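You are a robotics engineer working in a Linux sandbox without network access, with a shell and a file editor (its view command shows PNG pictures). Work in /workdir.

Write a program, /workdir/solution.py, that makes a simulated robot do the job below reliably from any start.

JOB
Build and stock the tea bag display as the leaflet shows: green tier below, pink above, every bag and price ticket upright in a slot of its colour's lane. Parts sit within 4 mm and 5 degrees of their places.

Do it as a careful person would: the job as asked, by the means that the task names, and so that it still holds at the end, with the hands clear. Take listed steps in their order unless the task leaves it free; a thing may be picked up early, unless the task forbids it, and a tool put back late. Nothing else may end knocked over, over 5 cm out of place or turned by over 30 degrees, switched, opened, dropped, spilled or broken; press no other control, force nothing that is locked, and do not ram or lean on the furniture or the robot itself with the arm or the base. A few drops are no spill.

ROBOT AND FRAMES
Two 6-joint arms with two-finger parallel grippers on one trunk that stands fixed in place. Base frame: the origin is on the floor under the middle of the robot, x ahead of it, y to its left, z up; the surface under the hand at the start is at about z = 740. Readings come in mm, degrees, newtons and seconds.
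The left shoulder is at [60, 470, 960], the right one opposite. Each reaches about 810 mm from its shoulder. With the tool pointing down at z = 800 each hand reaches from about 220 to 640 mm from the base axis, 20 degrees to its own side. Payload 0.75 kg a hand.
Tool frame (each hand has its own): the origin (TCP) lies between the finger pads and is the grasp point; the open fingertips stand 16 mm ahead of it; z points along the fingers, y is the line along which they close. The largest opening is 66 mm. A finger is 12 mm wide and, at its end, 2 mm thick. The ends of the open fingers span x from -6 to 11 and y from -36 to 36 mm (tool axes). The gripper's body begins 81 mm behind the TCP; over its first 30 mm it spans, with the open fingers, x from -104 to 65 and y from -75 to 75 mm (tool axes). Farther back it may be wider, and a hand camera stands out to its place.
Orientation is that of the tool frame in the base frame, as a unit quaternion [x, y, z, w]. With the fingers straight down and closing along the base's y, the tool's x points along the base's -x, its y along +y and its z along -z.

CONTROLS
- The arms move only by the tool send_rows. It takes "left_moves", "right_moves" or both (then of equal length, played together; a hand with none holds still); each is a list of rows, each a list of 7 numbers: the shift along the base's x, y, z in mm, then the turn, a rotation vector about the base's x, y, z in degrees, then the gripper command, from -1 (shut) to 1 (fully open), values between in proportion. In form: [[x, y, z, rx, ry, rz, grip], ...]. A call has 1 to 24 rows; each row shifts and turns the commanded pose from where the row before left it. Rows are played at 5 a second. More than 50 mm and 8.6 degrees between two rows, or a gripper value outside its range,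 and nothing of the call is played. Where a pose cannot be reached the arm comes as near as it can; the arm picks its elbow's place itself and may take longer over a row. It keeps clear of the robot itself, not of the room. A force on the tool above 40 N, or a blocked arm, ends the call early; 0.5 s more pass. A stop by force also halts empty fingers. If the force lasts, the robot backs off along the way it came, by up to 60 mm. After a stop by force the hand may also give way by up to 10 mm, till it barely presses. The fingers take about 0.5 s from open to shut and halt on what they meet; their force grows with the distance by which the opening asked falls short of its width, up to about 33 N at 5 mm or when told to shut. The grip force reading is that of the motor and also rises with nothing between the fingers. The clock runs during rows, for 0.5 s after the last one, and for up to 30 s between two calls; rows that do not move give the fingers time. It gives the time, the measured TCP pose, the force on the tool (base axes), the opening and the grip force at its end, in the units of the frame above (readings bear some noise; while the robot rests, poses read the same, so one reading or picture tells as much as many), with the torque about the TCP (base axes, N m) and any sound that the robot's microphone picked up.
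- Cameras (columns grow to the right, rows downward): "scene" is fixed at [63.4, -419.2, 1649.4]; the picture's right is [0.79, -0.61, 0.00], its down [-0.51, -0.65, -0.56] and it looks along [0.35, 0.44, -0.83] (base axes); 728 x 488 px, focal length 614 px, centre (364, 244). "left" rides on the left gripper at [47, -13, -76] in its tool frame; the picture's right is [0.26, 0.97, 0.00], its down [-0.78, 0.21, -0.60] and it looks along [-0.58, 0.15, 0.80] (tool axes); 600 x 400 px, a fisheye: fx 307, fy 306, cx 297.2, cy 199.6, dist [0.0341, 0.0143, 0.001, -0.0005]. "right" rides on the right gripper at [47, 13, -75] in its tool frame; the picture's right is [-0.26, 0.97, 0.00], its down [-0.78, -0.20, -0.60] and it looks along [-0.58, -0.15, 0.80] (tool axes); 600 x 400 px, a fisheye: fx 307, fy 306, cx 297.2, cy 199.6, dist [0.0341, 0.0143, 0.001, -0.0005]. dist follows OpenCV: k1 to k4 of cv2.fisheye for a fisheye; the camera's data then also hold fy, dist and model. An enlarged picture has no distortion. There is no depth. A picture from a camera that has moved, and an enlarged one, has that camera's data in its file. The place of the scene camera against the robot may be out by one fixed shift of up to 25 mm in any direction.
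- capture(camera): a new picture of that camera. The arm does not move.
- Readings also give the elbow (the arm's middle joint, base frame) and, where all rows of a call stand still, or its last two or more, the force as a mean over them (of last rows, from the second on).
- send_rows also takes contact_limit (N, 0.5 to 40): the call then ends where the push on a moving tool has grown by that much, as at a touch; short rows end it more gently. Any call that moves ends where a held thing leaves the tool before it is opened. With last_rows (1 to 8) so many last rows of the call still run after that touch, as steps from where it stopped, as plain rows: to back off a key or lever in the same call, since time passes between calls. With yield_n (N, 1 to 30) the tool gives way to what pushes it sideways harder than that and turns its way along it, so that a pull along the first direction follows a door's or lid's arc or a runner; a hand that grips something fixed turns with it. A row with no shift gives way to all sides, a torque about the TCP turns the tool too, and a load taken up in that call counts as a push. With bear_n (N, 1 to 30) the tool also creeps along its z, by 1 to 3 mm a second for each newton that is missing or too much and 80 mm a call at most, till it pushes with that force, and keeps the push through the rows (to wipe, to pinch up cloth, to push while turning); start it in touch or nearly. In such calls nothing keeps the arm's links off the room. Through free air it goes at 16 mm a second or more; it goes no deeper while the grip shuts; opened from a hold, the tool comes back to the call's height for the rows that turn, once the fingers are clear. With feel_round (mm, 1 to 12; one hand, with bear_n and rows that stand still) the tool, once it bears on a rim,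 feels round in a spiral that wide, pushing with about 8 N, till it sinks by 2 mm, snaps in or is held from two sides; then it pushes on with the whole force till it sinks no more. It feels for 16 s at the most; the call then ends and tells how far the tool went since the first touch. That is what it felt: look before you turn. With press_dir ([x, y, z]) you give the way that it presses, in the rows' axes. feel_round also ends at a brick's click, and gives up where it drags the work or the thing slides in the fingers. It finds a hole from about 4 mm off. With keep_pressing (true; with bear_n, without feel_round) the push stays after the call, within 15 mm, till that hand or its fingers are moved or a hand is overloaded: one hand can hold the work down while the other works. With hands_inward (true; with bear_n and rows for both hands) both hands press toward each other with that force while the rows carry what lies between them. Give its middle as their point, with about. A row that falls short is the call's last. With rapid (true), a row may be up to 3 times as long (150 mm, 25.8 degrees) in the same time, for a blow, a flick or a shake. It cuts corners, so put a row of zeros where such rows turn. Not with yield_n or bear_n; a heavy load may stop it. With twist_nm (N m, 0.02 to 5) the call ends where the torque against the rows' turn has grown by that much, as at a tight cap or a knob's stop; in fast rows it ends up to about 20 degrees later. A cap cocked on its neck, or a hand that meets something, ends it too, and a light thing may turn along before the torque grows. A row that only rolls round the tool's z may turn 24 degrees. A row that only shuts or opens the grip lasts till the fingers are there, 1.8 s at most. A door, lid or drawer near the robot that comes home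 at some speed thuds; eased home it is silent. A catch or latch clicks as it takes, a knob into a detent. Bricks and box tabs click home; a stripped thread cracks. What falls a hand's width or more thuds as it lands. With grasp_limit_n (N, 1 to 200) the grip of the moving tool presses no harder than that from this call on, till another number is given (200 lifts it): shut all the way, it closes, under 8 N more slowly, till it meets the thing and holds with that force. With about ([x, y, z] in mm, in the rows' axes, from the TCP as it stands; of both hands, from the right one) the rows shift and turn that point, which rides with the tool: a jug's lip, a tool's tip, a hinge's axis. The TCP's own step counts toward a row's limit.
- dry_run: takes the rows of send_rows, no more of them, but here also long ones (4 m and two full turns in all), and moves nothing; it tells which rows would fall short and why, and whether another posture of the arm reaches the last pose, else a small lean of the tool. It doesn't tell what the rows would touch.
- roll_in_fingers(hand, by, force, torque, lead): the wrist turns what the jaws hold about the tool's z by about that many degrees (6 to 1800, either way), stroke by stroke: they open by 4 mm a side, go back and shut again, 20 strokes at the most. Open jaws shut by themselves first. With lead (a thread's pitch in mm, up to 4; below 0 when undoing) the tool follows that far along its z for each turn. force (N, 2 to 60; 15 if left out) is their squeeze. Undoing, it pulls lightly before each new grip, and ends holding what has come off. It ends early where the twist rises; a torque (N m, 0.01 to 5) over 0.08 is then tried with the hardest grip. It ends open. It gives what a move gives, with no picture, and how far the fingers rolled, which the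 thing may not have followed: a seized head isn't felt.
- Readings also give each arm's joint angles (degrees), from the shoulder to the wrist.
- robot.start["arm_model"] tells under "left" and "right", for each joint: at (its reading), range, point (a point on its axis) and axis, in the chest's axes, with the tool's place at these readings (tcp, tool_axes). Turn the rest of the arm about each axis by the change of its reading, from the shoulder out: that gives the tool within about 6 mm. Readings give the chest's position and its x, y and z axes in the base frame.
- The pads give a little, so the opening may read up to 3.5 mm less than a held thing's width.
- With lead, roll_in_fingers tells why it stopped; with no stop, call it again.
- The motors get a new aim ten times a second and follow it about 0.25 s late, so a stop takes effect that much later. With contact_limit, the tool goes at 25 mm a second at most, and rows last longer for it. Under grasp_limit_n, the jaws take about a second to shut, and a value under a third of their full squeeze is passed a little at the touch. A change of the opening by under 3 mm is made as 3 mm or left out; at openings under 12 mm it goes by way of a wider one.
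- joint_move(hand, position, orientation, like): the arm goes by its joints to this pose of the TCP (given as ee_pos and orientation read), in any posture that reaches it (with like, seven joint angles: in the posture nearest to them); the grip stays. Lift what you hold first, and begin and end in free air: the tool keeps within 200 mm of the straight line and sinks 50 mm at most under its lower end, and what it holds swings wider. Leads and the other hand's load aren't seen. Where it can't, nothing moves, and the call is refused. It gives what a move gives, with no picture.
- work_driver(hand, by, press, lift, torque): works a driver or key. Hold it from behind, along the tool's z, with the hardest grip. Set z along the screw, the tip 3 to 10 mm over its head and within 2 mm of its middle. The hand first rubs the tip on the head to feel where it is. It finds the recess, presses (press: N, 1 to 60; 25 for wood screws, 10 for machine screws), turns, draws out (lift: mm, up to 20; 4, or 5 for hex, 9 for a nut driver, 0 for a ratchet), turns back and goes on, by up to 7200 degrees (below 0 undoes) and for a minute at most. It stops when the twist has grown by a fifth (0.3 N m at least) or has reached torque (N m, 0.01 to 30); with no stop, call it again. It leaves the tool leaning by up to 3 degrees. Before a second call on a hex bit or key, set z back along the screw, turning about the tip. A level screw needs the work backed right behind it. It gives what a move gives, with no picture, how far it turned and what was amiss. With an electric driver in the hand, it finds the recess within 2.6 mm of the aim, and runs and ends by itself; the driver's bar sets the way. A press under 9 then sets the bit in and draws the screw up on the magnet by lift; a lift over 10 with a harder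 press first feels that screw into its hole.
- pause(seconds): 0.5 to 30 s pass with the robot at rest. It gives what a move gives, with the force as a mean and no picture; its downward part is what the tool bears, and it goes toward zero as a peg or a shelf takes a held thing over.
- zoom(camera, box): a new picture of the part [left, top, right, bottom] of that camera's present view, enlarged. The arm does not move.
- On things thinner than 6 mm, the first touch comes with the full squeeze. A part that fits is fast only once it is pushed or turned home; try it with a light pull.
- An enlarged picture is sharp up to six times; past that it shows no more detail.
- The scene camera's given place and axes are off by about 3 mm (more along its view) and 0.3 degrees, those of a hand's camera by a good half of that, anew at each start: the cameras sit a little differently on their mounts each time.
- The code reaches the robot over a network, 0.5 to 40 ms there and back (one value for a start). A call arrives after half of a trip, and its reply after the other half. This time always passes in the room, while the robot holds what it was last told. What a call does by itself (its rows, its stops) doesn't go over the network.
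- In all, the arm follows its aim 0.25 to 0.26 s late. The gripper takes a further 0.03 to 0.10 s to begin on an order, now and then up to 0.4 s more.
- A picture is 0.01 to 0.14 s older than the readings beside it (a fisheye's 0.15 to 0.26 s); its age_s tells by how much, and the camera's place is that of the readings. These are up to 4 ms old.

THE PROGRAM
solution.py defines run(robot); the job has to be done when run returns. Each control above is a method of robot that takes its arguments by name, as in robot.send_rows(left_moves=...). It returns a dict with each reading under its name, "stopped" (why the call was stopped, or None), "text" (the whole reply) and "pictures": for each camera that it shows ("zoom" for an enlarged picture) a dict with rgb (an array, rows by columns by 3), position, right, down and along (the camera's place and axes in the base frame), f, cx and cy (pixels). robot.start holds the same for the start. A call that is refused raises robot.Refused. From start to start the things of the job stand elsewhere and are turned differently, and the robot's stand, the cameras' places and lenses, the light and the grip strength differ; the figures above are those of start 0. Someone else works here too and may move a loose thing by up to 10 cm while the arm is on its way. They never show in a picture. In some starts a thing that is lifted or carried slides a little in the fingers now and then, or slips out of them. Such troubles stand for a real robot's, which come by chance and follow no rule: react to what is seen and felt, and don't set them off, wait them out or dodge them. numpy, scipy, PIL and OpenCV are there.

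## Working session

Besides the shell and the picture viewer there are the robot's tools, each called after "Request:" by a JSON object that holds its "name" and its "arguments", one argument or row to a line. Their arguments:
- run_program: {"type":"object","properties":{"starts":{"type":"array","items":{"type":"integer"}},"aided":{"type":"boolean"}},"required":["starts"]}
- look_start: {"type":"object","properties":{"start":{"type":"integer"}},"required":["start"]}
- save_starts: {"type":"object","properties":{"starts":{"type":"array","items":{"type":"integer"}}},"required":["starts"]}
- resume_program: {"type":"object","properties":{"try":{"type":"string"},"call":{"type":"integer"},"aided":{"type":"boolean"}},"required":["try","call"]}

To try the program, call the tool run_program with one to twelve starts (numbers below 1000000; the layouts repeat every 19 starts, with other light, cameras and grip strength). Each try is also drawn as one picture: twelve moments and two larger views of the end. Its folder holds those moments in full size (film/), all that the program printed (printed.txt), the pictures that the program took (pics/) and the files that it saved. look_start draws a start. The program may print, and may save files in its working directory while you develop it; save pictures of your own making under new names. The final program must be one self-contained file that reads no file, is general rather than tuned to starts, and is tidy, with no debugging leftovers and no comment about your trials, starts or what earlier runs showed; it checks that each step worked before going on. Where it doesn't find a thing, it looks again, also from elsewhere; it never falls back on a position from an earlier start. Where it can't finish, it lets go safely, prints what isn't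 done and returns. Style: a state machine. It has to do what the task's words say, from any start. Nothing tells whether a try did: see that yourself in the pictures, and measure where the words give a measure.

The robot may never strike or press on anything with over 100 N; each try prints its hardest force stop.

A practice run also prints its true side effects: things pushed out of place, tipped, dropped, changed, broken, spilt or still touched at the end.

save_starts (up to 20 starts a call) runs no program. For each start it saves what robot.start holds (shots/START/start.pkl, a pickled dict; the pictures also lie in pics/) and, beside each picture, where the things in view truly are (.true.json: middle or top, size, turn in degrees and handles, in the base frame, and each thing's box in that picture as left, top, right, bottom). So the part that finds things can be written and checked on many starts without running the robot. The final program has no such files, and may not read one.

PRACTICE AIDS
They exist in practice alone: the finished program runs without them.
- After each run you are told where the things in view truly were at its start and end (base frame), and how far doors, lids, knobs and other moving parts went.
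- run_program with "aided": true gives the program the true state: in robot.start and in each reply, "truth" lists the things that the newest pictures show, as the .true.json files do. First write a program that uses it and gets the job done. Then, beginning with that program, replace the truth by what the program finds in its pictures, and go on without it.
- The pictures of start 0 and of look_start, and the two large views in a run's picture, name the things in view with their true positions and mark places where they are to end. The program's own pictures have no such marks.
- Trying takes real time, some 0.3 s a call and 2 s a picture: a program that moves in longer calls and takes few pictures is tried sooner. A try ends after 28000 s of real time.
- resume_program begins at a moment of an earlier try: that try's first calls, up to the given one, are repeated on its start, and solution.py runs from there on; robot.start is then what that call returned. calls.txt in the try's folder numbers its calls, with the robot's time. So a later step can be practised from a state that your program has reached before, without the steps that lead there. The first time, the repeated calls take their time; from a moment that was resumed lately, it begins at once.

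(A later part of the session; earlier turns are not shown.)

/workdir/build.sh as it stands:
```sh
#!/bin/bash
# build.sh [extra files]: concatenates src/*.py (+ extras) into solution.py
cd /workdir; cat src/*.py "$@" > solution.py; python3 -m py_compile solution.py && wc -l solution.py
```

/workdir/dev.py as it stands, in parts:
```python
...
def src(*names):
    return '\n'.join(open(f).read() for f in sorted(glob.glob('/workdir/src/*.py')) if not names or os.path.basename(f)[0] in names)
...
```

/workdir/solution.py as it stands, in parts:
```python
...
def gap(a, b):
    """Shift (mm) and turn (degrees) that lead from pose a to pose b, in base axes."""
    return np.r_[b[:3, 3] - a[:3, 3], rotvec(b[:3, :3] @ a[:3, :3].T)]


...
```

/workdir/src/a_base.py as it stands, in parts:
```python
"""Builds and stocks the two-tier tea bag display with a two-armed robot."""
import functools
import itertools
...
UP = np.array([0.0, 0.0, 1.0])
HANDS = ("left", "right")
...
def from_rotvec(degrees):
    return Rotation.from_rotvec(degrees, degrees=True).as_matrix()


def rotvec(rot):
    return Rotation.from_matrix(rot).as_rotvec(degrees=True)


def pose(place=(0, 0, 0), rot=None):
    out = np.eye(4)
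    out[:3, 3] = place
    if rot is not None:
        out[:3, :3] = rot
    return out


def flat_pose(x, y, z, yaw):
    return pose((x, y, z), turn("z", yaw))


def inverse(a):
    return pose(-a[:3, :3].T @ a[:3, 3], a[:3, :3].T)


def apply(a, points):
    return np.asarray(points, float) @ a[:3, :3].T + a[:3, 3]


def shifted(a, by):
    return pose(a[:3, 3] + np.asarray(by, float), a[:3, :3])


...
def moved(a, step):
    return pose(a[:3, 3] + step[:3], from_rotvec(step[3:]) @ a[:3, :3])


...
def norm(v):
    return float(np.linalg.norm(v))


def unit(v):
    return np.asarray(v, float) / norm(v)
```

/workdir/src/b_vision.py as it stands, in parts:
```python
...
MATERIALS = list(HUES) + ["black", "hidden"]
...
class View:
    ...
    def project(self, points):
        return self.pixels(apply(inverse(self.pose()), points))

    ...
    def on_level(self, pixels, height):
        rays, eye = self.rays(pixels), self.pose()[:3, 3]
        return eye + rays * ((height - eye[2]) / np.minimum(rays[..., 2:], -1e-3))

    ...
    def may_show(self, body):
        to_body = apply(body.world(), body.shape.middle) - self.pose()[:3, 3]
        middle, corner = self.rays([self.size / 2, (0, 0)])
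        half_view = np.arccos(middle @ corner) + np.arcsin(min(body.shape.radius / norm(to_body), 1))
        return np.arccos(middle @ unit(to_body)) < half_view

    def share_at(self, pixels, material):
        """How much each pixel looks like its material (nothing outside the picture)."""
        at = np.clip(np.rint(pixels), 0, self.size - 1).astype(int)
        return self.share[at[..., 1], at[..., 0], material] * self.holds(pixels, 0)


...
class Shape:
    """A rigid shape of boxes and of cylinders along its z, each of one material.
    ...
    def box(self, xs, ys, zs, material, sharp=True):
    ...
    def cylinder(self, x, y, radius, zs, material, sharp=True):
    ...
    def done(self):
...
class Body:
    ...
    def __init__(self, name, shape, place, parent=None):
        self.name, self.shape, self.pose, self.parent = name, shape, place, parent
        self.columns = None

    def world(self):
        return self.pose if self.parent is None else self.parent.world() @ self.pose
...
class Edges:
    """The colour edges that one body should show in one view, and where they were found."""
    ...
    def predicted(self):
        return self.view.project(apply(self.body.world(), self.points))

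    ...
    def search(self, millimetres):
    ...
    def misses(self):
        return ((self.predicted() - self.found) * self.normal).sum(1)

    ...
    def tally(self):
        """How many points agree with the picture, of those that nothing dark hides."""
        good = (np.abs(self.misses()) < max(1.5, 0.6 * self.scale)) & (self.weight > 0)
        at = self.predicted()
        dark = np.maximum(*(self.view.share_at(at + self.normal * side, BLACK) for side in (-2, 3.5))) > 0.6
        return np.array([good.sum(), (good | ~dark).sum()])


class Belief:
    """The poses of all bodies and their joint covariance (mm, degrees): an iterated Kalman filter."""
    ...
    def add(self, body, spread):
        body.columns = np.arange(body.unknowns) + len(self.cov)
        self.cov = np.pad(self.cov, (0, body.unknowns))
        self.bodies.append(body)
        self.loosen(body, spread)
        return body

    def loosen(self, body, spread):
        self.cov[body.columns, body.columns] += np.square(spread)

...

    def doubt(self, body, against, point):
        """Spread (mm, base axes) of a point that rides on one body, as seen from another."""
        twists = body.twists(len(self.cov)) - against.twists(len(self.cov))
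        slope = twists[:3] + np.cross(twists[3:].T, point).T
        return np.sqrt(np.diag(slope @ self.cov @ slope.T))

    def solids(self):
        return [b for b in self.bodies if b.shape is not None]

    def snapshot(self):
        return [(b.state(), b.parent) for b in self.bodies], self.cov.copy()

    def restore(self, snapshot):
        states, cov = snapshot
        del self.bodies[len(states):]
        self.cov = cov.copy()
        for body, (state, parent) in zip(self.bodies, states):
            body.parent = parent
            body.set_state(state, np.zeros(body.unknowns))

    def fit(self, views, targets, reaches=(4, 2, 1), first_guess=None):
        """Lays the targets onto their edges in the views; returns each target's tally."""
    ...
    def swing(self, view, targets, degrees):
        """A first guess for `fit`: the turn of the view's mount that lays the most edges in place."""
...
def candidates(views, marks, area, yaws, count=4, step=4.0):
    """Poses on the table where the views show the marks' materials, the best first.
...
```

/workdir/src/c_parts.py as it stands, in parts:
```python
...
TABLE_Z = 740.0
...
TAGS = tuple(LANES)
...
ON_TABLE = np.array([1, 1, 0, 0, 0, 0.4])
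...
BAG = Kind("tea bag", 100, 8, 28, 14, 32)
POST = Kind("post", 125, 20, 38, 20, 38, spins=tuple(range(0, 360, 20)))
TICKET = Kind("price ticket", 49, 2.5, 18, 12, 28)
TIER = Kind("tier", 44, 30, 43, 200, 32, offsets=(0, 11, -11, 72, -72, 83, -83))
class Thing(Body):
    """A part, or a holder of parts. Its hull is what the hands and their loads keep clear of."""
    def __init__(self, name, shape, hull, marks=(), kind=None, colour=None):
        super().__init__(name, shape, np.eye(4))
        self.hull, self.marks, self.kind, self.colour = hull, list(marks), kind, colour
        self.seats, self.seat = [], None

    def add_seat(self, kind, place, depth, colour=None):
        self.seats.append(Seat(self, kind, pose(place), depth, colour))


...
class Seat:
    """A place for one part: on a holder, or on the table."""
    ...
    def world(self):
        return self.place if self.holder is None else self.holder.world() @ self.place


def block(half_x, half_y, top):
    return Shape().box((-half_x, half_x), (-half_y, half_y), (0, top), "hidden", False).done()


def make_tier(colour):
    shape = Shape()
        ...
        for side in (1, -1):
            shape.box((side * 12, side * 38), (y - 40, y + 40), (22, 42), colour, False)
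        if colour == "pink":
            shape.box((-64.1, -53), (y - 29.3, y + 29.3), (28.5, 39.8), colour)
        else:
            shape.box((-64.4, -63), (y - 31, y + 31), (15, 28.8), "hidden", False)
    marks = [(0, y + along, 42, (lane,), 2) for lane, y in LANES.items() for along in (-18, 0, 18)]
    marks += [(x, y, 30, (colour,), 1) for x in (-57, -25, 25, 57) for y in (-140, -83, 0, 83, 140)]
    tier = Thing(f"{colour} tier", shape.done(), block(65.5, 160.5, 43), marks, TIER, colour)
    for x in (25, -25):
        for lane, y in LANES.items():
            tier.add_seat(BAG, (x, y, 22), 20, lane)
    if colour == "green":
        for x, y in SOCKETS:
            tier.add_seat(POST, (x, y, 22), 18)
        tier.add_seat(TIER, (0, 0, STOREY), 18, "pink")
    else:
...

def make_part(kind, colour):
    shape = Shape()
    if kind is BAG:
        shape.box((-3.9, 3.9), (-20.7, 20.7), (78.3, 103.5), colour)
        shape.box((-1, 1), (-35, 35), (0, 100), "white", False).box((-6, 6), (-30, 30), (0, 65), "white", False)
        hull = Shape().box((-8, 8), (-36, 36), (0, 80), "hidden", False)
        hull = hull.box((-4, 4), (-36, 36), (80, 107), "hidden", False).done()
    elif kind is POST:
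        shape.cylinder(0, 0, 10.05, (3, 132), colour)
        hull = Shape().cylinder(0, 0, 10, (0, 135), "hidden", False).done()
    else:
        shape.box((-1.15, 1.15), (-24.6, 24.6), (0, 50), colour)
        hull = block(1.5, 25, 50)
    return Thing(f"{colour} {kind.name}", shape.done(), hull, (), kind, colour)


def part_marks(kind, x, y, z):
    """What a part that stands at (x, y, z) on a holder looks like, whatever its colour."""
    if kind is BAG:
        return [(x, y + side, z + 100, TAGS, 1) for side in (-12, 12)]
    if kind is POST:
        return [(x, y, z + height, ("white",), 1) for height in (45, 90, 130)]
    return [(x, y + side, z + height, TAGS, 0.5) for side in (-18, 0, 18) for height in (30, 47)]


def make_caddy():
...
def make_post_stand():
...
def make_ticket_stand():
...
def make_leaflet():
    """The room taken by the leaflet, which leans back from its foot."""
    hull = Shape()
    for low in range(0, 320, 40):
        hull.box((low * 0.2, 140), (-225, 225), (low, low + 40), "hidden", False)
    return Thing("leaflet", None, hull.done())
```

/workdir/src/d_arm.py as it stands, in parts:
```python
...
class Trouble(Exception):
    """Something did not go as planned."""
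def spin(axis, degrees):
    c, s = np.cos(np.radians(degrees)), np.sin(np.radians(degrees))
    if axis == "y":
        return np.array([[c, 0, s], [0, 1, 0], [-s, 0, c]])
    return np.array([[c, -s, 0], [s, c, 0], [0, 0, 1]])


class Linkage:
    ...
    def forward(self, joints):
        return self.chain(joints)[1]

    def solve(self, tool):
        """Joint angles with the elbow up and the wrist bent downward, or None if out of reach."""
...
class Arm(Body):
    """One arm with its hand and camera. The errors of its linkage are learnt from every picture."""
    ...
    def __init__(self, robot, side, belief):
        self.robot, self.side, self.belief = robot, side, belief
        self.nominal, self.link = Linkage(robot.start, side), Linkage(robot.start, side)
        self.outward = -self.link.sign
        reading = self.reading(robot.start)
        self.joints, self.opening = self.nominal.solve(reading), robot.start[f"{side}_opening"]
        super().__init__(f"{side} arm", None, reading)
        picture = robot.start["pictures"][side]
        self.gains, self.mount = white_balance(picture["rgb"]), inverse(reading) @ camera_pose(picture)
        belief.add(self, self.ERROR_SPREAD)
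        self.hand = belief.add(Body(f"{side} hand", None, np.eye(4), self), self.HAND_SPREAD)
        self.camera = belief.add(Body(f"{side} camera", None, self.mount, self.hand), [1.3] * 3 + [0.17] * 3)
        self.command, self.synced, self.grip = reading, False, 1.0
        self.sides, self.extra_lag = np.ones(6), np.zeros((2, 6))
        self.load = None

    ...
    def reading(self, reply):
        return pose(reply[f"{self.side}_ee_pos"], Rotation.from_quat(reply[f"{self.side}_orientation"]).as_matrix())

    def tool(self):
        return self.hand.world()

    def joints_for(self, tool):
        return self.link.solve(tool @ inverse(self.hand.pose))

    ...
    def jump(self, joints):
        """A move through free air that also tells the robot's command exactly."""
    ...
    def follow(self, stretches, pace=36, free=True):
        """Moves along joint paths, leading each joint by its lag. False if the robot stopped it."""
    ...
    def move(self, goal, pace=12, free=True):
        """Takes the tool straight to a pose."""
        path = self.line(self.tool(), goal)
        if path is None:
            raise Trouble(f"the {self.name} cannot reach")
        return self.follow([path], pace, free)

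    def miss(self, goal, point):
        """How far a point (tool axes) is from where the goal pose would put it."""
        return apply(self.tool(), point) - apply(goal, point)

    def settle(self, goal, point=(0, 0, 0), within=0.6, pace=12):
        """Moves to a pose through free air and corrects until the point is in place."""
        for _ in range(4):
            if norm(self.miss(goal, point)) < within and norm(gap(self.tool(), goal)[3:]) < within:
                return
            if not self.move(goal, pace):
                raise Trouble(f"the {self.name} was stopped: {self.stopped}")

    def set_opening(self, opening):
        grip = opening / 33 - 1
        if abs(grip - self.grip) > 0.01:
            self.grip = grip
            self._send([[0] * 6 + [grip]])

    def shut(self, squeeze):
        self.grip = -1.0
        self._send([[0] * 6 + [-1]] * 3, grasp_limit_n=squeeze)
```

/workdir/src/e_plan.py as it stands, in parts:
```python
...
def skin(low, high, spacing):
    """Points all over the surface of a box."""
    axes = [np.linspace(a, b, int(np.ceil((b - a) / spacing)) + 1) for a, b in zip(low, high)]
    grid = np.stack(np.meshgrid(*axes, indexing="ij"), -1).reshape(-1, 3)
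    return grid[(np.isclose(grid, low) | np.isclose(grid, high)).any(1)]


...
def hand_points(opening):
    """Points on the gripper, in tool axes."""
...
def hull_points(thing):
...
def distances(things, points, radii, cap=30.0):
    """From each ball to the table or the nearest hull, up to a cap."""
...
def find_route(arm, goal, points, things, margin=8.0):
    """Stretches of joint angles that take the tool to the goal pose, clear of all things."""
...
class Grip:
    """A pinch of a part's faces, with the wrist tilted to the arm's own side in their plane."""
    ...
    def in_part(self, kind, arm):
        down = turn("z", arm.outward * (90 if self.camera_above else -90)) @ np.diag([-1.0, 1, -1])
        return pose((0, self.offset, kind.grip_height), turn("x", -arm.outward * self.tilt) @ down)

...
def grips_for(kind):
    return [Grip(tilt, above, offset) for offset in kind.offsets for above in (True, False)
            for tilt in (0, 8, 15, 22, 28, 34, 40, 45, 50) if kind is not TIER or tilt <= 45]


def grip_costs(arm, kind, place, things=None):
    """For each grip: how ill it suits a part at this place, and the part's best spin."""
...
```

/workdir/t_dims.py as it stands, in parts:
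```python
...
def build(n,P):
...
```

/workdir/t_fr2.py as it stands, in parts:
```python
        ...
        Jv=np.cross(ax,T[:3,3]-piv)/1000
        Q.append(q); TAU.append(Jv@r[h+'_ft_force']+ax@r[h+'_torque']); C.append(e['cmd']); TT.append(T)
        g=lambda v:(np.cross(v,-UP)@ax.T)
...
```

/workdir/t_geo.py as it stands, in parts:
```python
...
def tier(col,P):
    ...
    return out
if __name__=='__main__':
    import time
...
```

```bash
cd /workdir && python3 - <<'E'
s=open('src/b_vision.py').read()
s=s.replace('''        self.columns = None

    def world''','''        self.columns, self.found = None, True

    def world''')
a=s.index("    def loosen(self"); b=s.index("    def doubt(")
s=s[:a]+'''    def loosen(self, body, spread, pivot=None):
        """Adds doubt along and about the body's own axes; the turns are about the pivot."""
        root = np.diag(np.asarray(spread, float))
        if pivot is not None:
            root[:3, 3:] = np.cross(pivot, np.radians(root[3:, 3:])).T
        self.cov[np.ix_(body.columns, body.columns)] += root @ root.T

    def fade(self, body, keep):
        self.cov[body.columns] *= keep
        self.cov[:, body.columns] *= keep

    def put(self, body, place, parent, spread, pivot=None):
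        body.pose, body.parent = place, parent
        self.fade(body, 0.0)
        self.loosen(body, spread, pivot)

'''+s[b:]
s=s.replace("if b.shape is not None]","if b.shape is not None and b.found]")
s=s.replace("        del self.bodies[len(states):]\n","")
open('src/b_vision.py','w').write(s)
s=open('src/c_parts.py').read()
a=s.index("def make_part("); b=s.index("def part_marks")
s=s[:a]+'''def part_shape(kind, colour):
    if kind is BAG:
        shape = Shape().box((-3.9, 3.9), (-20.7, 20.7), (78.3, 103.5), colour)
        shape.box((-1, 1), (-35, 35), (0, 100), "white", False)
        return shape.box((-6, 6), (-30, 30), (0, 65), "white", False).done()
    if kind is POST:
        return Shape().cylinder(0, 0, 10.05, (3, 132), colour).done()
    return Shape().box((-1.15, 1.15), (-24.6, 24.6), (0, 50), colour).done()


def make_part(kind):
    if kind is BAG:
        hull = Shape().box((-8, 8), (-36, 36), (0, 80), "hidden").box((-4, 4), (-36, 36), (80, 107), "hidden").done()
    elif kind is POST:
        hull = Shape().cylinder(0, 0, 10, (0, 135), "hidden").done()
    else:
        hull = block(1.5, 25, 50)
    return Thing(kind.name, part_shape(kind, "white"), hull, kind=kind)


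'''+s[b:]
s=s.replace('''        self.seats, self.seat = [], None
''','''        self.seats, self.seat, self.checked, self.found = [], None, False, False
''').replace('''    def add_seat(''','''    def __str__(self):
        return self.name if self.colour is None else f"{self.colour} {self.name}"

    def family(self):
        return [self] + [t for seat in self.seats if seat.part for t in seat.part.family()]

    def sit_on(self, seat):
        if self.seat is not None:
            self.seat.part = None
        self.seat, self.checked = seat, False
        if seat is not None:
            seat.part = self

    def add_seat(''').replace('Thing(f"{colour} tier"','Thing("tier"').replace('''self.holder.world() @ self.place
''','''self.holder.world() @ self.place

    def suits(self, part):
        return part.kind is self.kind and part.colour == self.colour

    def filled(self):
        return self.part is not None and self.suits(self.part) and self.part.checked
''')
open('src/c_parts.py','w').write(s)
E
cat > src/f_sight.py <<'E'


# ---------------------------------------------------------------- keeping track of the things

def agrees(tally, share=0.6, least=8):
    return tally[0] >= max(least, share * tally[1])


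def disagrees(tally):
    return tally[1] >= 24 and tally[0] < 0.4 * tally[1]


class Table:
    """Everything on the table, and what the hands' cameras have shown of it."""

    IN_SEAT = np.array([0.5, 0.3, 0.1, 0.15, 0.3, 0.4])

    def __init__(self):
        self.belief = Belief()
        self.green, self.pink = make_tier("green"), make_tier("pink")
        self.stores = [make_caddy(), make_caddy(), make_post_stand(), make_ticket_stand()]
        self.holders = [self.green, self.pink] + self.stores
        self.leaflet = make_leaflet()
        self.parts = []
        for holder in self.holders:
            self.belief.add(holder, ON_TABLE)
        for seat in (seat for store in self.stores for seat in store.seats):
            part = self.belief.add(make_part(seat.kind), self.IN_SEAT)
            part.pose, part.parent = seat.place, seat.holder
            part.sit_on(seat)
            self.parts.append(part)

    def things(self, without=()):
        return [t for t in self.holders + self.parts + [self.leaflet] if t.found and t not in without]

    def missing(self):
        return [holder for holder in self.holders if not holder.found]

    def targets(self, view):
        eye = view.pose()[:3, 3]
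        return [t for t in self.things() if t.shape is not None and len(t.shape.rims)
                and norm(apply(t.world(), t.shape.middle) - eye) < 560 and view.may_show(t)]

    def look(self, arm):
        """Takes a picture and corrects the belief by it; what has moved is left out of the fit."""
        self.view = view = arm.view()
        belief, targets = self.belief, self.targets(view)
        fixed = [t for t in targets if t.parent is None]
        for holder in fixed:
            belief.loosen(holder, ON_TABLE * 0.08)
        doubt = min([norm(belief.doubt(t, arm.camera, t.place())) for t in fixed], default=0)
        guess = belief.swing(view, targets, min(doubt / 2, 9)) if doubt > 4 else None
        reaches = (10, 6, 3, 1.5) if doubt > 4 else (3.5, 1.5)
        before = belief.snapshot()
        tallies = belief.fit([view], targets, reaches, guess)
        if any(disagrees(tally) for tally in tallies.values()):
            belief.restore(before)
            trusted = [t for t in targets if not disagrees(tallies[t])]
            tallies.update(belief.fit([view], trusted, reaches, guess))
        self.tallies = collections.defaultdict(lambda: np.zeros(2, int), tallies)
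        return self.tallies

    def refit(self, thing, spread, pivot=None, reaches=(8, 5, 3, 1.5)):
        """Lets one thing move in the last picture. True if it then lies on its edges."""
        before = self.belief.snapshot()
        self.belief.loosen(thing, spread, pivot)
        tallies = self.belief.fit([self.view], thing.family(), reaches)
        if not agrees(sum(tallies.values())):
            self.belief.restore(before)
            return False
        self.tallies.update(tallies)
        return True

    def locate(self, holder):
        """Searches the last picture for a holder that stands on the table."""
        view, family = self.view, holder.family()
        marks = holder.marks + [mark for seat in holder.seats if seat.part
                                for mark in part_marks(seat.kind, *seat.place[:3, 3])]
        x, y = view.on_level(view.centre, TABLE_Z)[:2]
        for score, place in candidates([view], marks, (x - 260, x + 260, y - 300, y + 300), np.arange(-60, 61, 4), 3):
            if score < 0.65 or distances(self.things(family), place[None, :3, 3] + UP * 20, np.zeros(1))[0] < 15:
                continue
            before = self.belief.snapshot()
            self.belief.put(holder, place, None, ON_TABLE * 25)
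            for thing in family:
                thing.found = True
                if thing.kind in (BAG, TICKET) and not thing.checked:
                    self.read_colour(thing)
            tallies = self.belief.fit([view], self.targets(view), (12, 8, 4, 2))
            own = [tallies.get(t, np.zeros(2)) for t in family if len(t.shape.rims)]
            if agrees(sum(own), 0.7, 50) and all(agrees(tally, 0.4, 5) for tally in own):
                self.tallies.update(tallies)
                return True
            self.belief.restore(before)
            for thing in family:
                thing.found = False
        return False

    def read_colour(self, part):
        spots = skin((-6, -14, part.kind.grip_height - 6), (6, 14, part.kind.grip_height + 2), 3)
        pixels = self.view.project(apply(part.world(), spots))
        part.colour = max(TAGS, key=lambda colour: self.view.share_at(pixels, MATERIALS.index(colour)).sum())
        part.shape = part_shape(part.kind, part.colour)
E
cat > src/g_job.py <<'E'


# ---------------------------------------------------------------- the job

@dataclass(eq=False)
class Task:
    """One part's way to one seat. The spins turn a round part's frame at either end."""

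    arm: Arm
    part: Thing
    seat: Seat
    grip: Grip
    spins: tuple
    cost: float


class Costs:
    """What the grips cost at each place, worked out when first asked for."""

    RELAY = 9.0

    def __init__(self, table, arms):
        self.table, self.arms = table, arms

    @functools.cache
    def at(self, arm, spot, careful, part):
        if not careful:
            return grip_costs(arm, spot.kind, spot.world())
        without = [part] + ([spot.part] if isinstance(spot, Seat) else [])
        return grip_costs(arm, spot.kind, spot.world(), self.table.things(without))

    def direct(self, part, seat, careful=(True, True), source=None, arms=None):
        tasks = []
        for arm in arms or self.arms:
            ends = [self.at(arm, spot, care, part if care else None) for spot, care in zip((source or part, seat), careful)]
            grips = grips_for(part.kind)
            total = ends[0][0] + ends[1][0] + [grip.cost() for grip in grips]
            i = int(total.argmin())
            tasks.append(Task(arm, part, seat, grips[i], (ends[0][1][i], ends[1][1][i]), total[i]))
        return min(tasks, key=lambda task: task.cost)

    def route(self, part, seat, careful=(True, True)):
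        """The cost of the best way and its first leg: direct, or by a free seat that both hands reach."""
        task = self.direct(part, seat, careful)
        best = (task.cost, task)
        for relay in seat.holder.seats if task.cost > self.RELAY else ():
            if relay.kind is seat.kind and relay.part is None and relay is not seat:
                first = self.direct(part, relay, careful)
                cost = first.cost + self.RELAY + self.direct(part, seat, careful[1:] * 2, relay).cost
                best = min(best, (cost, first), key=lambda way: way[0])
        return best


class Job:
    """The state machine. Each state does one step, checks it and returns the next state."""

    OVERVIEWS = [(420, 130), (440, 330), (440, 500), (340, 230), (500, 420), (350, 420)]
    HOVER = 10.0

    def __init__(self, robot):
        self.table = Table()
        self.belief = self.table.belief
        self.arms = [Arm(robot, side, self.belief) for side in HANDS]
        self.away = set()
        self.task = self.waiting = self.second_leg = None
        self.front = self.back = None

    def run(self):
        state = self.survey
        while state is not None:
            state = state()

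    # ------------------------------------------------------------ moving about

    def rest_pose(self, arm):
        return pose((270, arm.outward * 500, 1080)) @ Grip(22, True, 0).in_part(TIER, arm)

    def travel(self, arm, goal):
        """Takes the tool, with its load, to a pose; the other arm makes room first."""
        for other in self.arms:
            if other is not arm and other in self.away:
                self.travel(other, self.rest_pose(other))
                self.away.remove(other)
        self.away.add(arm)
        if not arm.synced:
            arm.jump(arm.joints)
        points, load = hand_points(arm.opening), arm.load.family() if arm.load else []
        if load:
            points = np.vstack([points, apply(arm.load.pose, hull_points(arm.load))])
        if not arm.follow(find_route(arm, goal, points, self.table.things(load)), 30 if load else 42):
            raise Trouble(f"the {arm.name} was stopped: {arm.stopped}")

    def overview(self, arm, x, y):
        self.travel(arm, pose((x, arm.outward * y, 1000)) @ Grip(32, True, 0).in_part(TIER, arm))
        self.table.look(arm)
        for holder in self.table.missing():
            self.table.locate(holder)

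    # ------------------------------------------------------------ states: what to do

    def survey(self):
        table = self.table
        for arm in self.arms:
            arm.jump(arm.joints_for(self.rest_pose(arm)))
        for spots in (self.OVERVIEWS[:3], self.OVERVIEWS[3:]):
            for arm in self.arms:
                for spot in spots:
                    self.overview(arm, *spot)
            if not table.missing():
                table.leaflet.pose, table.leaflet.found = pose(table.green.place() + (88, 0, 0)), True
                return self.choose
        raise Trouble("not found: " + ", ".join(map(str, table.missing())))

    def stages(self):
        """The seats to fill, step by step as on the leaflet."""
        green, pink = self.table.green, self.table.pink
        steps = [(green, BAG), (green, POST), (green, TIER), (pink, BAG), (pink, TICKET)]
        return [[seat for seat in tier.seats if seat.kind is kind] for tier, kind in steps]

    def choose(self):
        if self.front is None:
            self.lay_out()
        if not self.front.filled() or self.waiting:
            return self.choose_swap
        for seats in self.stages():
            if not all(seat.filled() for seat in seats):
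                self.task = self.next_task([seat for seat in seats if not seat.filled()])
                return self.approach
        return self.finish

    def lay_out(self):
        """The display is built where the pink tier lies, in reach of both arms; that one waits behind."""
        table = self.table
        x, y = table.pink.place()[:2]

        def free_place(x, wanted):
            outline = hull_points(table.green)
            outline = outline[outline[:, 2] > 10]
            for y in sorted(np.arange(-150, 151, 3) + table.pink.place()[1], key=lambda y: abs(y - wanted)):
                points = outline + (x, y, TABLE_Z + 20) - UP * 10
                if distances([t for store in table.stores for t in store.family()], points, np.zeros(len(points))).min() > 13:
                    return flat_pose(x, y, TABLE_Z, 0)
            raise Trouble("no room for the tiers")

        self.front = Seat(None, TIER, free_place(x, 0), 0, "green")
        self.back = Seat(None, TIER, free_place(x + 146, 0), 0, "pink")

    def choose_swap(self):
        table, costs = self.table, Costs(self.table, self.arms)
        if self.front.filled():
            self.task, self.waiting = self.waiting, None
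            return self.carry
        if self.waiting:
            free = [arm for arm in self.arms if arm is not self.waiting.arm]
            self.task = costs.direct(table.green, self.front, arms=free)
        else:
            ways = [(costs.direct(table.pink, self.back, (True, False), arms=[one]),
                     costs.direct(table.green, self.front, (True, False), arms=[other]))
                    for one, other in (self.arms, self.arms[::-1])]
            self.task = self.waiting = min(ways, key=lambda way: way[0].cost + way[1].cost)[0]
        return self.approach

    def next_task(self, seats):
        costs, kind = Costs(self.table, self.arms), seats[0].kind
        if self.second_leg:
            (part, seat), self.second_leg = self.second_leg, None
            return costs.direct(part, seat)
        for seat in seats:
            if seat.part is not None and seat.suits(seat.part):
                return costs.direct(seat.part, seat)
        every = [seat for stage in self.stages() for seat in stage]
        later = [seat for seat in every if seat.kind is kind and not seat.filled()]
        parts = [p for p in self.table.parts + [self.table.pink] if p.kind is kind and not (p.seat in every and p.seat.filled())]
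        table = np.array([[min(costs.route(part, seat, (seat in seats, False))[0], 1e3) if seat.suits(part) else 1e6
                           for seat in later] for part in parts])
        pairs = [(parts[i], later[j]) for i, j in zip(*linear_sum_assignment(table)) if later[j] in seats]
        ways = [(*costs.route(part, seat), seat) for part, seat in pairs if seat.part is None]

        def urgency(way):
            cost, task, seat = way
            return np.isfinite(cost), task.seat is not seat, seat.place[0, 3], task.grip.tilt > 34, task.arm in self.away, cost

        cost, task, seat = max(ways, key=urgency)
        if task.seat is not seat:
            self.second_leg = (task.part, seat)
        return task

    # ------------------------------------------------------------ states: one part's way

    def grasp_pose(self):
        task = self.task
        return task.part.world() @ pose(rot=spin("z", task.spins[0])) @ task.grip.in_part(task.part.kind, task.arm)

    def seated_pose(self, above=0.0):
        """The tool's pose that holds the part so far above its seat."""
        task = self.task
        return shifted(task.seat.world() @ pose(rot=spin("z", task.spins[1])) @ inverse(task.part.pose), UP * above)

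    def approach(self):
        arm, part = self.task.arm, self.task.part
        if not np.isfinite(self.task.cost):
            raise Trouble(f"the {part} or its place is out of reach")
        arm.set_opening(part.kind.opening)
        self.travel(arm, shifted(self.grasp_pose(), UP * part.kind.rise))
        self.table.look(arm)
        return self.grasp

    def grasp(self):
        arm, part = self.task.arm, self.task.part
        kind = part.kind
        arm.settle(shifted(self.grasp_pose(), UP * kind.rise), within=1.5)
        arm.settle(self.grasp_pose(), within=1.0)
        arm.shut(kind.squeeze)
        if not kind.thickness - 4.5 < arm.opening < kind.thickness + 2:
            raise Trouble(f"the fingers missed the {part}")
        ideal = self.task.grip.in_part(kind, arm)
        off = inverse(ideal) @ inverse(self.grasp_pose() @ inverse(ideal)) @ arm.tool()
        slip = np.r_[off[:3, 3], rotvec(off[:3, :3])] * (1, 0, 1, 0, 1, 0)
        held = ideal @ pose(slip[:3], from_rotvec(slip[3:]))
        self.source = part.seat
        self.belief.put(part, inverse(held), arm.hand, (0.2, 0.8, 0.8, 0.6, 0.3, 0.3), ideal[:3, 3])
        part.sit_on(None)
        arm.load = part
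        return self.lift

    def lift(self):
        arm, part = self.task.arm, self.task.part
        if not arm.move(shifted(arm.tool(), UP * part.kind.rise), 10):
            raise Trouble(f"the {part} did not come up")
        self.table.look(arm)
        return self.choose if self.task is self.waiting else self.carry

    def carry(self):
        self.travel(self.task.arm, self.seated_pose(self.task.seat.depth + self.HOVER))
        return self.align

    def align(self):
        arm, part, seat = self.task.arm, self.task.part, self.task.seat
        for _ in range(3):
            self.table.look(arm)
            goal = self.seated_pose(seat.depth + self.HOVER / 2)
            off = norm(arm.miss(goal, part.pose[:3, 3])[:2])
            arm.settle(goal, part.pose[:3, 3])
            if off < 3:
                break
        return self.insert

    def insert(self):
        arm, part, seat = self.task.arm, self.task.part, self.task.seat
        for above in (seat.depth - 7, -0.7) if seat.depth else (-0.7,):
            arm.move(self.seated_pose(above), 5, free=False)
            if arm.miss(self.seated_pose(above), (0, 0, 0))[2] > 4:
                raise Trouble(f"the {part} did not go in")
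        return self.release

    def release(self):
        arm, part, seat = self.task.arm, self.task.part, self.task.seat
        arm.set_opening(part.kind.opening)
        arm.load = None
        part.sit_on(seat)
        spread = ON_TABLE * 3 if seat.holder is None else (0.5, 0.5, 0.5, 0.3, 0.3, 0.5)
        self.belief.put(part, seat.place, seat.holder, spread if part.kind is TIER else (1, 0.7, 1, 0.7, 1.5, 1.5))
        arm.move(shifted(arm.tool(), UP * part.kind.rise), 12)
        return self.verify

    def verify(self):
        arm, part, seat = self.task.arm, self.task.part, self.task.seat
        self.table.look(arm)
        part.checked = True
        return self.choose

    def finish(self):
        for arm in list(self.away):
            self.travel(arm, self.rest_pose(arm))


def run(robot):
    Job(robot).run()
E
sed -i 's/^import functools/import collections\nimport functools/' src/a_base.py
cat > mock.py <<'E'
"""planner-only test: perfect robot, perfect sight"""
from dev import *
import time,traceback
exec(src())
class Bot:
    Refused=Exception
    def __init__(s,st):
        s.start=st; s.p={h:pose(st[h+'_ee_pos'],Rotation.from_quat(st[h+'_orientation']).as_matrix()) for h in HANDS}; s.o={h:66 for h in HANDS}; s.calls=0; s.rows=0
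    def rep(s):
        s.calls+=1; r={'stopped':None}
        for h in HANDS: r[h+'_ee_pos']=s.p[h][:3,3]; r[h+'_orientation']=Rotation.from_matrix(s.p[h][:3,:3]).as_quat(); r[h+'_opening']=s.o[h]; r[h+'_ft_force']=np.zeros(3)
        return r
    def joint_move(s,hand,position,orientation,like): s.p[hand]=pose(position,Rotation.from_quat(orientation).as_matrix()); return s.rep()
    def send_rows(s,**k):
        for h in HANDS:
            rows=k.get(h+'_moves',[]); assert len(rows)<=24; s.rows+=len(rows)
            for r in rows:
                assert norm(r[:3])<=50 and norm(r[3:6])<=8.6; s.p[h]=moved(s.p[h],np.array(r[:6])); s.o[h]=max((r[6]+1)*33,0) if r[6]>-1 else s.job.task.part.kind.thickness
        return s.rep()
Arm._lag=lambda s,q,sd:np.zeros(6)
def look(s,arm):
    s.looks+=1; s.tallies=collections.defaultdict(lambda:np.array([99,99])); return s.tallies
Table.look=look; Table.looks=0; Table.refit=lambda *a,**k:True
def setup(n,seed=0):
    st=pickle.load(open(f'shots/{n}/start.pkl','rb')); T=json.load(open(f'shots/{n}/pics/000_scene.true.json'))['things']; rng=np.random.default_rng(n+seed)
    bot=Bot(st); job=bot.job=Job(bot); t=job.table
    fp=lambda x:flat_pose(*x['centre'][:2],740,x['yaw']+90)
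    t.green.pose,t.pink.pose=fp(T[0]),fp(T[1])
    for cad,bags in zip(t.stores,(T[2:8],T[8:14])):
        c=np.mean([b['centre'] for b in bags],0); cad.pose=flat_pose(c[0],c[1],740,bags[0]['yaw']+90)
        for seat,b in zip(cad.seats,sorted(bags,key=lambda b:b['centre'][0])): seat.part.colour=b['name'].split('-')[0]
    a,b=np.array(T[14]['centre']),np.array(T[15]['centre']); u=unit(b-a); c=(a+b)/2+np.cross(u,UP)*24
    t.stores[2].pose=flat_pose(c[0],c[1],740,np.degrees(np.arctan2(u[1],u[0])))
    t.stores[3].pose=flat_pose(rng.uniform(400,600)+T[0]['centre'][0]-535,t.stores[0].place()[1]+135,740,rng.uniform(-35,35))
    for seat,c in zip(t.stores[3].seats,('blue','red','yellow')): seat.part.colour=c
    for x in t.holders+t.parts: x.found=True
    Table.locate=lambda s,h:True
    return bot,job
if __name__=='__main__':
  for n in map(int,sys.argv[1:]):
    bot,job=setup(n); t0=time.time(); log=[]; state=job.survey
    try:
        while state:
            if state==job.approach:
                k=job.task; log.append(f"{k.arm.side[0].upper()}{(k.part.colour or 'p')[0]}{'' if k.seat.suits(k.part) else '*'}:{k.grip.tilt}{'' if k.grip.camera_above else 'v'}{'o%d'%k.grip.offset if k.grip.offset else ''}({k.cost:.0f})")
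            last=state; state=state()
    except Trouble as e: log.append(f'!!! {last.__name__} {e}')
    except Exception: traceback.print_exc()
    print(n,len(log),f'{time.time()-t0:.0f}s calls {bot.calls} rows {bot.rows}',job.front.place[:2,3].round(),' '.join(log),flush=True)
E
python3 mock.py 0 10 17
```

```text
0 3 1s calls 14 rows 137 [365.  30.] Rp:34o-11(6) Lg:0(inf) !!! approach the green tier or its place is out of reach
10 3 1s calls 16 rows 159 [424. -35.] Lp:34vo83(19) Rg:0(inf) !!! approach the green tier or its place is out of reach
17 3 2s calls 15 rows 152 [349.  97.] Rp:28vo-72(14) Lg:0(inf) !!! approach the green tier or its place is out of reach
```

```bash
cd /workdir && python3 - <<'E'
s=open('src/g_job.py').read()
s=s.replace('''        for other in self.arms:
            if other is not arm and other in self.away:
                self.travel(other, self.rest_pose(other))
                self.away.remove(other)
        self.away.add(arm)
''','''        for other in self.away - {arm}:
            self.rest(other)
        self.away.add(arm)
''').replace('''    def overview(self''','''    def rest(self, arm):
        self.travel(arm, self.rest_pose(arm))
        self.away.remove(arm)

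    def overview(self''').replace('''        if self.waiting:
            free''','''        if self.waiting:
            self.rest(self.waiting.arm)
            free''').replace("            self.travel(arm, self.rest_pose(arm))\n\n\ndef run","            self.rest(arm)\n\n\ndef run")
open('src/g_job.py','w').write(s)
E
(python3 mock.py 0 1 2 3 4 5 6 7 8 9 > o1.txt &  python3 mock.py 10 11 12 13 14 15 16 17 18 > o2.txt; wait); cat o1.txt o2.txt
```

```text
0 21 25s calls 231 rows 1988 [365.  30.] Rp:34o-11(6) Lg:22(3) Rr:34(5) Ry:15(3) Lb:22(3) Lb:15(3) Rr:22(4) Ry:15(3) Rp:50(11) Rp:22(1) Rp:40(4) Rp:22(1) Lp:22(3) Lr:15(3) Ly:22(3) Rb:22(2) Rb:15(3) Ly:15(3) Lr:15(2) Lb:0(inf) !!! approach the blue price ticket or its place is out of reach
1 10 11s calls 111 rows 945 [352. -22.] Lp:28(4) Rg:28(4) Lb:28(4) Ly:15(3) Rr:22(3) Rr:15(3) Lb:22(3) Ly:15(3) Rp:34(4) !!! carry the right arm finds no free way
2 19 22s calls 217 rows 1887 [362.   1.] Lp:28(4) Rg:34o-11(6) Lb:28(3) Ly:15(3) Rr:28(4) Rr:22(3) Ry:15(3) Lb:22(3) Rp:40(5) Rp:15(1) Rp:34(3) Rp:22(1) Lp:28(3) Ly:22(3) Lr:15(2) Rb:22(2) Rb:15(3) Ry:22(2) !!! carry the right arm finds no free way
3 3 3s calls 30 rows 304 [409. -26.] Lp:28vo72(14) Rg:34(5) !!! carry the left arm finds no free way
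4 14 18s calls 159 rows 1402 [376. -25.] Lp:45o11(11) Rg:22(3) Lb:34(4) Ly:22(3) Rr:22(3) Rr:15(3) Lb:28(3) Ly:15(3) Rp:40(4) Rp:15(2) Rp:28(2) Rp:22(1) Rp:22(3) !!! carry the right arm finds no free way
5 3 3s calls 29 rows 301 [380.  37.] Rp:22vo-72(13) Lg:22(3) !!! carry the right arm finds no free way
6 21 22s calls 236 rows 2040 [360. -24.] Lp:34(4) Rg:22(3) Lb:34(4) Ly:22(3) Rr:22(3) Rr:15(3) Lb:22(3) Ly:15(3) Rp:34(4) Rp:15(2) Rp:28(3) Rp:22(1) Rp:22(3) Ry:22(3) Rb:22(2) Lr:34(4) Lr:15(3) Rb:15(3) Ry:15(3) Lb:0(inf) !!! approach the blue price ticket or its place is out of reach
7 3 3s calls 29 rows 304 [353.  76.] Rp:22vo-72(13) Lg:15(3) !!! carry the right arm finds no free way
8 21 22s calls 237 rows 2028 [362.  -1.] Lp:28(4) Rg:34o-11(6) Lb:28(3) Rr:28(3) Ry:15(3) Rr:22(4) Ly:15(3) Lb:22(3) Rp:40(5) Rp:15(1) Rp:34(3) Rp:22(1) Rp:28(3) Ry:22(3) Rb:15(2) Lr:15(2) Ly:22(3) Lr:15(2) Rb:15(3) Lb:0(inf) !!! approach the blue price ticket or its place is out of reach
9 21 24s calls 235 rows 2074 [367.  37.] Rp:40o-11(7) Lg:22(3) Rr:34(5) Ry:22(3) Lb:22(3) Lb:15(3) Rr:28(4) Ry:15(3) Rp:22(2) Lp:28(2) Rp:22(2) Rp:40(4) Rp:22(1) Lp:22(3) Lr:15(3) Ly:22(3) Rb:22(2) Rb:15(3) Ly:15(3) Lr:0(inf) !!! approach the red tea bag or its place is out of reach
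10 3 3s calls 30 rows 306 [424. -35.] Lp:34vo83(19) Rg:28o-72(13) !!! carry the left arm finds no free way
11 3 4s calls 28 rows 273 [360.  13.] Rp:28(4) Lg:22(3) !!! carry the right arm finds no free way
12 21 23s calls 229 rows 1968 [370. -44.] Lp:34o11(6) Rg:22(3) Lb:40(5) Ly:22(3) Rr:22(3) Rr:15(3) Lb:28(4) Ly:15(3) Rp:34(3) Rp:15(2) Rp:28(2) Rp:22(1) Rp:28(3) Ry:22(3) Rb:15(3) Lr:22(2) Lr:15(3) Ry:15(3) Rb:15(2) Lb:0(inf) !!! approach the blue price ticket or its place is out of reach
13 21 21s calls 232 rows 1967 [374.   0.] Rp:34(4) Lg:34o11(6) Rr:28(3) Lb:28(3) Ly:15(3) Lb:22(3) Rr:22(3) Ry:15(3) Rp:45(6) Rp:15(2) Rp:34(3) Rp:22(1) Lp:34(4) Lr:15(2) Ry:28(3) Rb:22(2) Rb:15(3) Ly:22(3) Lr:15(2) Lb:0(inf) !!! approach the blue price ticket or its place is out of reach
14 22 21s calls 257 rows 2292 [413.  23.] Rp:34vo-72(15) Lg:34o11(6) Rr:40(6) Lb:28(3) Ly:15(3) Lb:22(3) Rr:34(5) Ry:15(3) Rp:22(3) Lp:34(3) Rp:22(2) Rp:40(6) Rp:22(2) Lp:40o11(7) Ly:28(3) Lr:22(2) Rb:22(2) Ry:28(3) Rb:22(3) Lr:15(3) Lb:0(inf) !!! approach the blue price ticket or its place is out of reach
15 22 24s calls 244 rows 2140 [360. -98.] Lp:28o83(15) Rg:15(3) Rr:15(3) Ry:15(3) Rb:15(2) Lb:40(7) Lr:15(3) Ly:22(3) Rp:28(3) Rp:15(2) Rp:22(2) Rp:22(1) Rp:15(2) Lb*:22(2) Rb:22(2) Rb:15(3) Ry:15(3) Lr:28(3) Ly:34(4) Rr:22(3) Lb:0(inf) !!! approach the blue price ticket or its place is out of reach
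16 21 22s calls 237 rows 2005 [372.   0.] Rp:34(4) Lg:34o11(6) Rr:28(4) Ry:15(3) Lb:28(3) Ly:15(3) Lb:22(3) Rr:22(3) Rp:45(7) Rp:15(2) Rp:34(3) Rp:22(1) Lp:34(4) Ly:22(3) Lr:22(3) Rb:15(2) Ry:22(3) Rb:15(2) Lr:15(3) Lb:0(inf) !!! approach the blue price ticket or its place is out of reach
17 3 3s calls 29 rows 300 [349.  97.] Rp:28vo-72(14) Lg:15(3) !!! carry the right arm finds no free way
18 3 4s calls 29 rows 282 [357. -15.] Lp:28(4) Rg:22(3) !!! carry the left arm finds no free way
```

```bash
cd /workdir
cat > dbg.py <<'E'

# ---- dev instrumentation
import pickle,traceback,time,os
np.set_printoptions(suppress=True,linewidth=220,precision=1)
LOG=open('log.txt','w'); DUMP=dict(looks=[],moves=[]); CUR={'n':0}
def say(*a): print(*a,file=LOG,flush=True)
def six(a): return np.r_[a[:3,3],rotvec(a[:3,:3])]
def draw(tb,name):
    view=tb.view; im=np.clip(view.image*min(200/view.light,1.6),0,255).astype(np.uint8)
    for t in tb.targets(view):
        e=Edges(view,t,tb.belief.solids())
        if not len(e.points): continue
        e.search(1.5)
        for p,w,d in zip(e.predicted(),e.weight,e.misses()):
            c=(0,255,0) if w and abs(d)<max(1.5,.6*e.scale) else (255,255,0) if w else (0,255,255)
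            cv2.circle(im,tuple(np.rint(p*16).astype(int)),12,c,-1,cv2.LINE_AA,4)
    cv2.putText(im,name,(4,14),0,.5,(255,255,255)); cv2.imwrite(f'L{name.split()[0]}.jpg',im[...,::-1],[1,88])
_look=Table.look
def look(s,arm,*a,**k):
    job=CUR['job']; before={b:b.world() for b in s.belief.bodies}; t0=time.process_time(); snap=s.belief.snapshot(); names=[str(b) if isinstance(b,Thing) else b.name for b in s.belief.bodies]
    r=_look(s,arm,*a,**k); n=len(DUMP['looks']); tk=job.task
    idx=lambda sn:([(st,None if p is None else s.belief.bodies.index(p)) for st,p in sn[0]],sn[1].astype(np.float32))
    DUMP['looks'].append(dict(call=CUR['n'],side=arm.side,state=CUR['state'],joints=[x.joints for x in job.arms],before=idx(snap),after=idx(s.belief.snapshot()),names=names,found=[b.found for b in s.belief.bodies],mount=arm.mount,gains=arm.gains,opening=arm.opening,part=tk and s.belief.bodies.index(tk.part)))
    txt=f'   look {n} c{CUR["n"]} {time.process_time()-t0:.1f}s hand {gap(before[arm.hand],arm.hand.world())} all {sum(r.values(),np.zeros(2,int))}'
    bad=[f'{t}{v}' for t,v in r.items() if v[1]>=12 and v[0]<.6*v[1]]
    if tk and CUR['state'] not in('survey',):
        p=tk.part; top=(0,0,p.kind.grip_height)
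        txt+=f' part {r[p]} '+(f'inhand {six(inverse(pose(top))@tk.grip.in_part(p.kind,arm)@p.pose@pose(top))} sd {s.belief.doubt(p,arm.hand,p.place())}' if arm.load else f'seat {six(inverse(p.seat.world()@pose(top))@p.world()@pose(top)) if p.seat else six(p.world())}')
    say(txt,'BAD '+' '.join(bad) if bad else ''); draw(s,f'{n:03d} {CUR["state"]} {tk.part if tk else ""}')
    return r
Table.look=look
_loc=Table.locate
def loc(s,h):
    r=_loc(s,h)
    if r: say('   located',h,six(h.pose)[[0,1,5]],[f'{t.colour} {s.tallies[t]}' for t in h.family()]); draw(s,f'{len(DUMP["looks"])-1:03d} located')
    return r
Table.locate=loc
_follow=Arm.follow
def follow(s,st,*a,**k):
    q0=s.joints; r=_follow(s,st,*a,**k); goal=s.link.forward(st[-1][-1]); f=CUR['r'][s.side+'_ft_force']
    DUMP['moves'].append(dict(side=s.side,q0=q0,goal=st[-1][-1],q=s.joints,cmd=s.nominal.solve(s.command),sides=s.sides.copy(),free=k.get('free',a[1] if len(a)>1 else True),ok=r,load=s.load and s.load.name,f=f,path=np.vstack(st)))
    say(f'   move c{CUR["n"]} {s.side[0]} by {gap(s.link.forward(q0),goal)[:3]} off {gap(goal,s.pose)} f {np.array(f)} o {s.opening}',s.stopped or '')
    return r
Arm.follow=follow
class Spy:
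    def __init__(s,r): s._r=r; s.start=r.start; s.Refused=r.Refused
    def __getattr__(s,k):
        def call(**a):
            r=getattr(s._r,k)(**a); CUR['n']+=1
            if 'stopped' in r and 'left_ee_pos' in r:
                CUR['r']=r; extra=[l for l in r['text'].split('\n') if not l.startswith(('left','right','chest','time'))]
                if extra or r['stopped']: say('   REPLY',k,extra,r['stopped'])
            if r.get('truth'): DUMP.setdefault('truth',[]).append((CUR['n'],r['truth']))
            return r
        return call
def traced(name):
    f=getattr(Job,name)
    def g(s,*a,**k):
        CUR['state']=name
        if name=='approach':
            k_=s.task; say(f'TASK {k_.arm.side} {k_.part} from {k_.part.place()} to {k_.seat.world()[:3,3]} {k_.grip} cost {k_.cost:.1f} t={CUR["r"]["time_s"]}')
        elif name not in('choose',): say(' ',name,f'c{CUR["n"]}')
        r=f(s,*a,**k)
        if name=='grasp': say('   opening',s.task.arm.opening,CUR['r'][s.task.arm.side+'_grip_force'])
        return r
    g.__name__=name; setattr(Job,name,g)
for n_ in 'survey choose approach grasp lift carry align insert release verify finish recover'.split():
    if hasattr(Job,n_): traced(n_)
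def run(robot):
    job=CUR['job']=Job(Spy(robot)); t0=time.time()
    try: job.run()
    except Exception as e: say(traceback.format_exc()); print('EXC',CUR['state'],repr(e))
    for a in job.arms: say(a.side,np.array2string(a.link.errors,precision=2),six(inverse(a.mount)@a.camera.pose),np.array2string(a.extra_lag,precision=2))
    say('real',time.time()-t0,'cpu',time.process_time()); pickle.dump(DUMP,open('dump.pkl','wb'))
E
./build.sh dbg.py
```

```text
1575 solution.py
```

Request:
{"name": "run_program", "arguments": {
  "starts": [0]
}}

```text
start 0: the program ran to its end; ended at 58 s after 29 calls; force stops 0; side effects: none; picture: runs/008_start0/film.png
truly, at the start (base frame, mm): green rack tier middle [539.0, 53.0, 761.0], turned -88.0 degrees; pink rack tier middle [365.0, 39.0, 761.0], turned -91.0 degrees; yellow-tagged tea bag middle [355.0, 312.0, 799.0], turned -90.0 degrees; red-tagged tea bag middle [401.0, 312.0, 799.0], turned -90.0 degrees; blue-tagged tea bag middle [447.0, 312.0, 799.0], turned -90.0 degrees; blue-tagged tea bag middle [493.0, 312.0, 799.0], turned -90.0 degrees; yellow-tagged tea bag middle [539.0, 312.0, 799.0], turned -90.0 degrees; red-tagged tea bag middle [585.0, 312.0, 799.0], turned -90.0 degrees; red-tagged tea bag middle [310.0, -192.0, 799.0], turned -91.0 degrees; blue-tagged tea bag middle [356.0, -193.0, 799.0], turned -91.0 degrees; yellow-tagged tea bag middle [402.0, -193.0, 799.0], turned -91.0 degrees; red-tagged tea bag middle [448.0, -194.0, 799.0], turned -91.0 degrees; yellow-tagged tea bag middle [494.0, -195.0, 799.0], turned -91.0 degrees; blue-tagged tea bag middle [540.0, -195.0, 799.0], turned -91.0 degrees; rack post middle [378.0, -319.0, 815.0], turned -58.0 degrees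; rack post middle [418.0, -294.0, 815.0], turned -58.0 degrees
truly, at the end (base frame, mm): green rack tier middle [539.0, 53.0, 761.0], turned -88.0 degrees; pink rack tier middle [365.0, 39.0, 761.0], turned -91.0 degrees; yellow-tagged tea bag middle [355.0, 312.0, 799.0], turned -90.0 degrees; red-tagged tea bag middle [401.0, 312.0, 799.0], turned -90.0 degrees; blue-tagged tea bag middle [447.0, 312.0, 799.0], turned -90.0 degrees; blue-tagged tea bag middle [493.0, 312.0, 799.0], turned -90.0 degrees; yellow-tagged tea bag middle [539.0, 312.0, 799.0], turned -90.0 degrees; red-tagged tea bag middle [585.0, 312.0, 799.0], turned -90.0 degrees; red-tagged tea bag middle [310.0, -192.0, 799.0], turned -91.0 degrees; blue-tagged tea bag middle [356.0, -193.0, 799.0], turned -91.0 degrees; yellow-tagged tea bag middle [402.0, -193.0, 799.0], turned -91.0 degrees; red-tagged tea bag middle [448.0, -194.0, 799.0], turned -91.0 degrees; yellow-tagged tea bag middle [494.0, -195.0, 799.0], turned -91.0 degrees; blue-tagged tea bag middle [540.0, -195.0, 799.0], turned -91.0 degrees; rack post middle [378.0, -319.0, 815.0], turned -58.0 degrees; rack post middle [418.0, -294.0, 815.0], turned -58.0 degrees
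EXC survey Trouble('not found: green tier, ticket stand')
```

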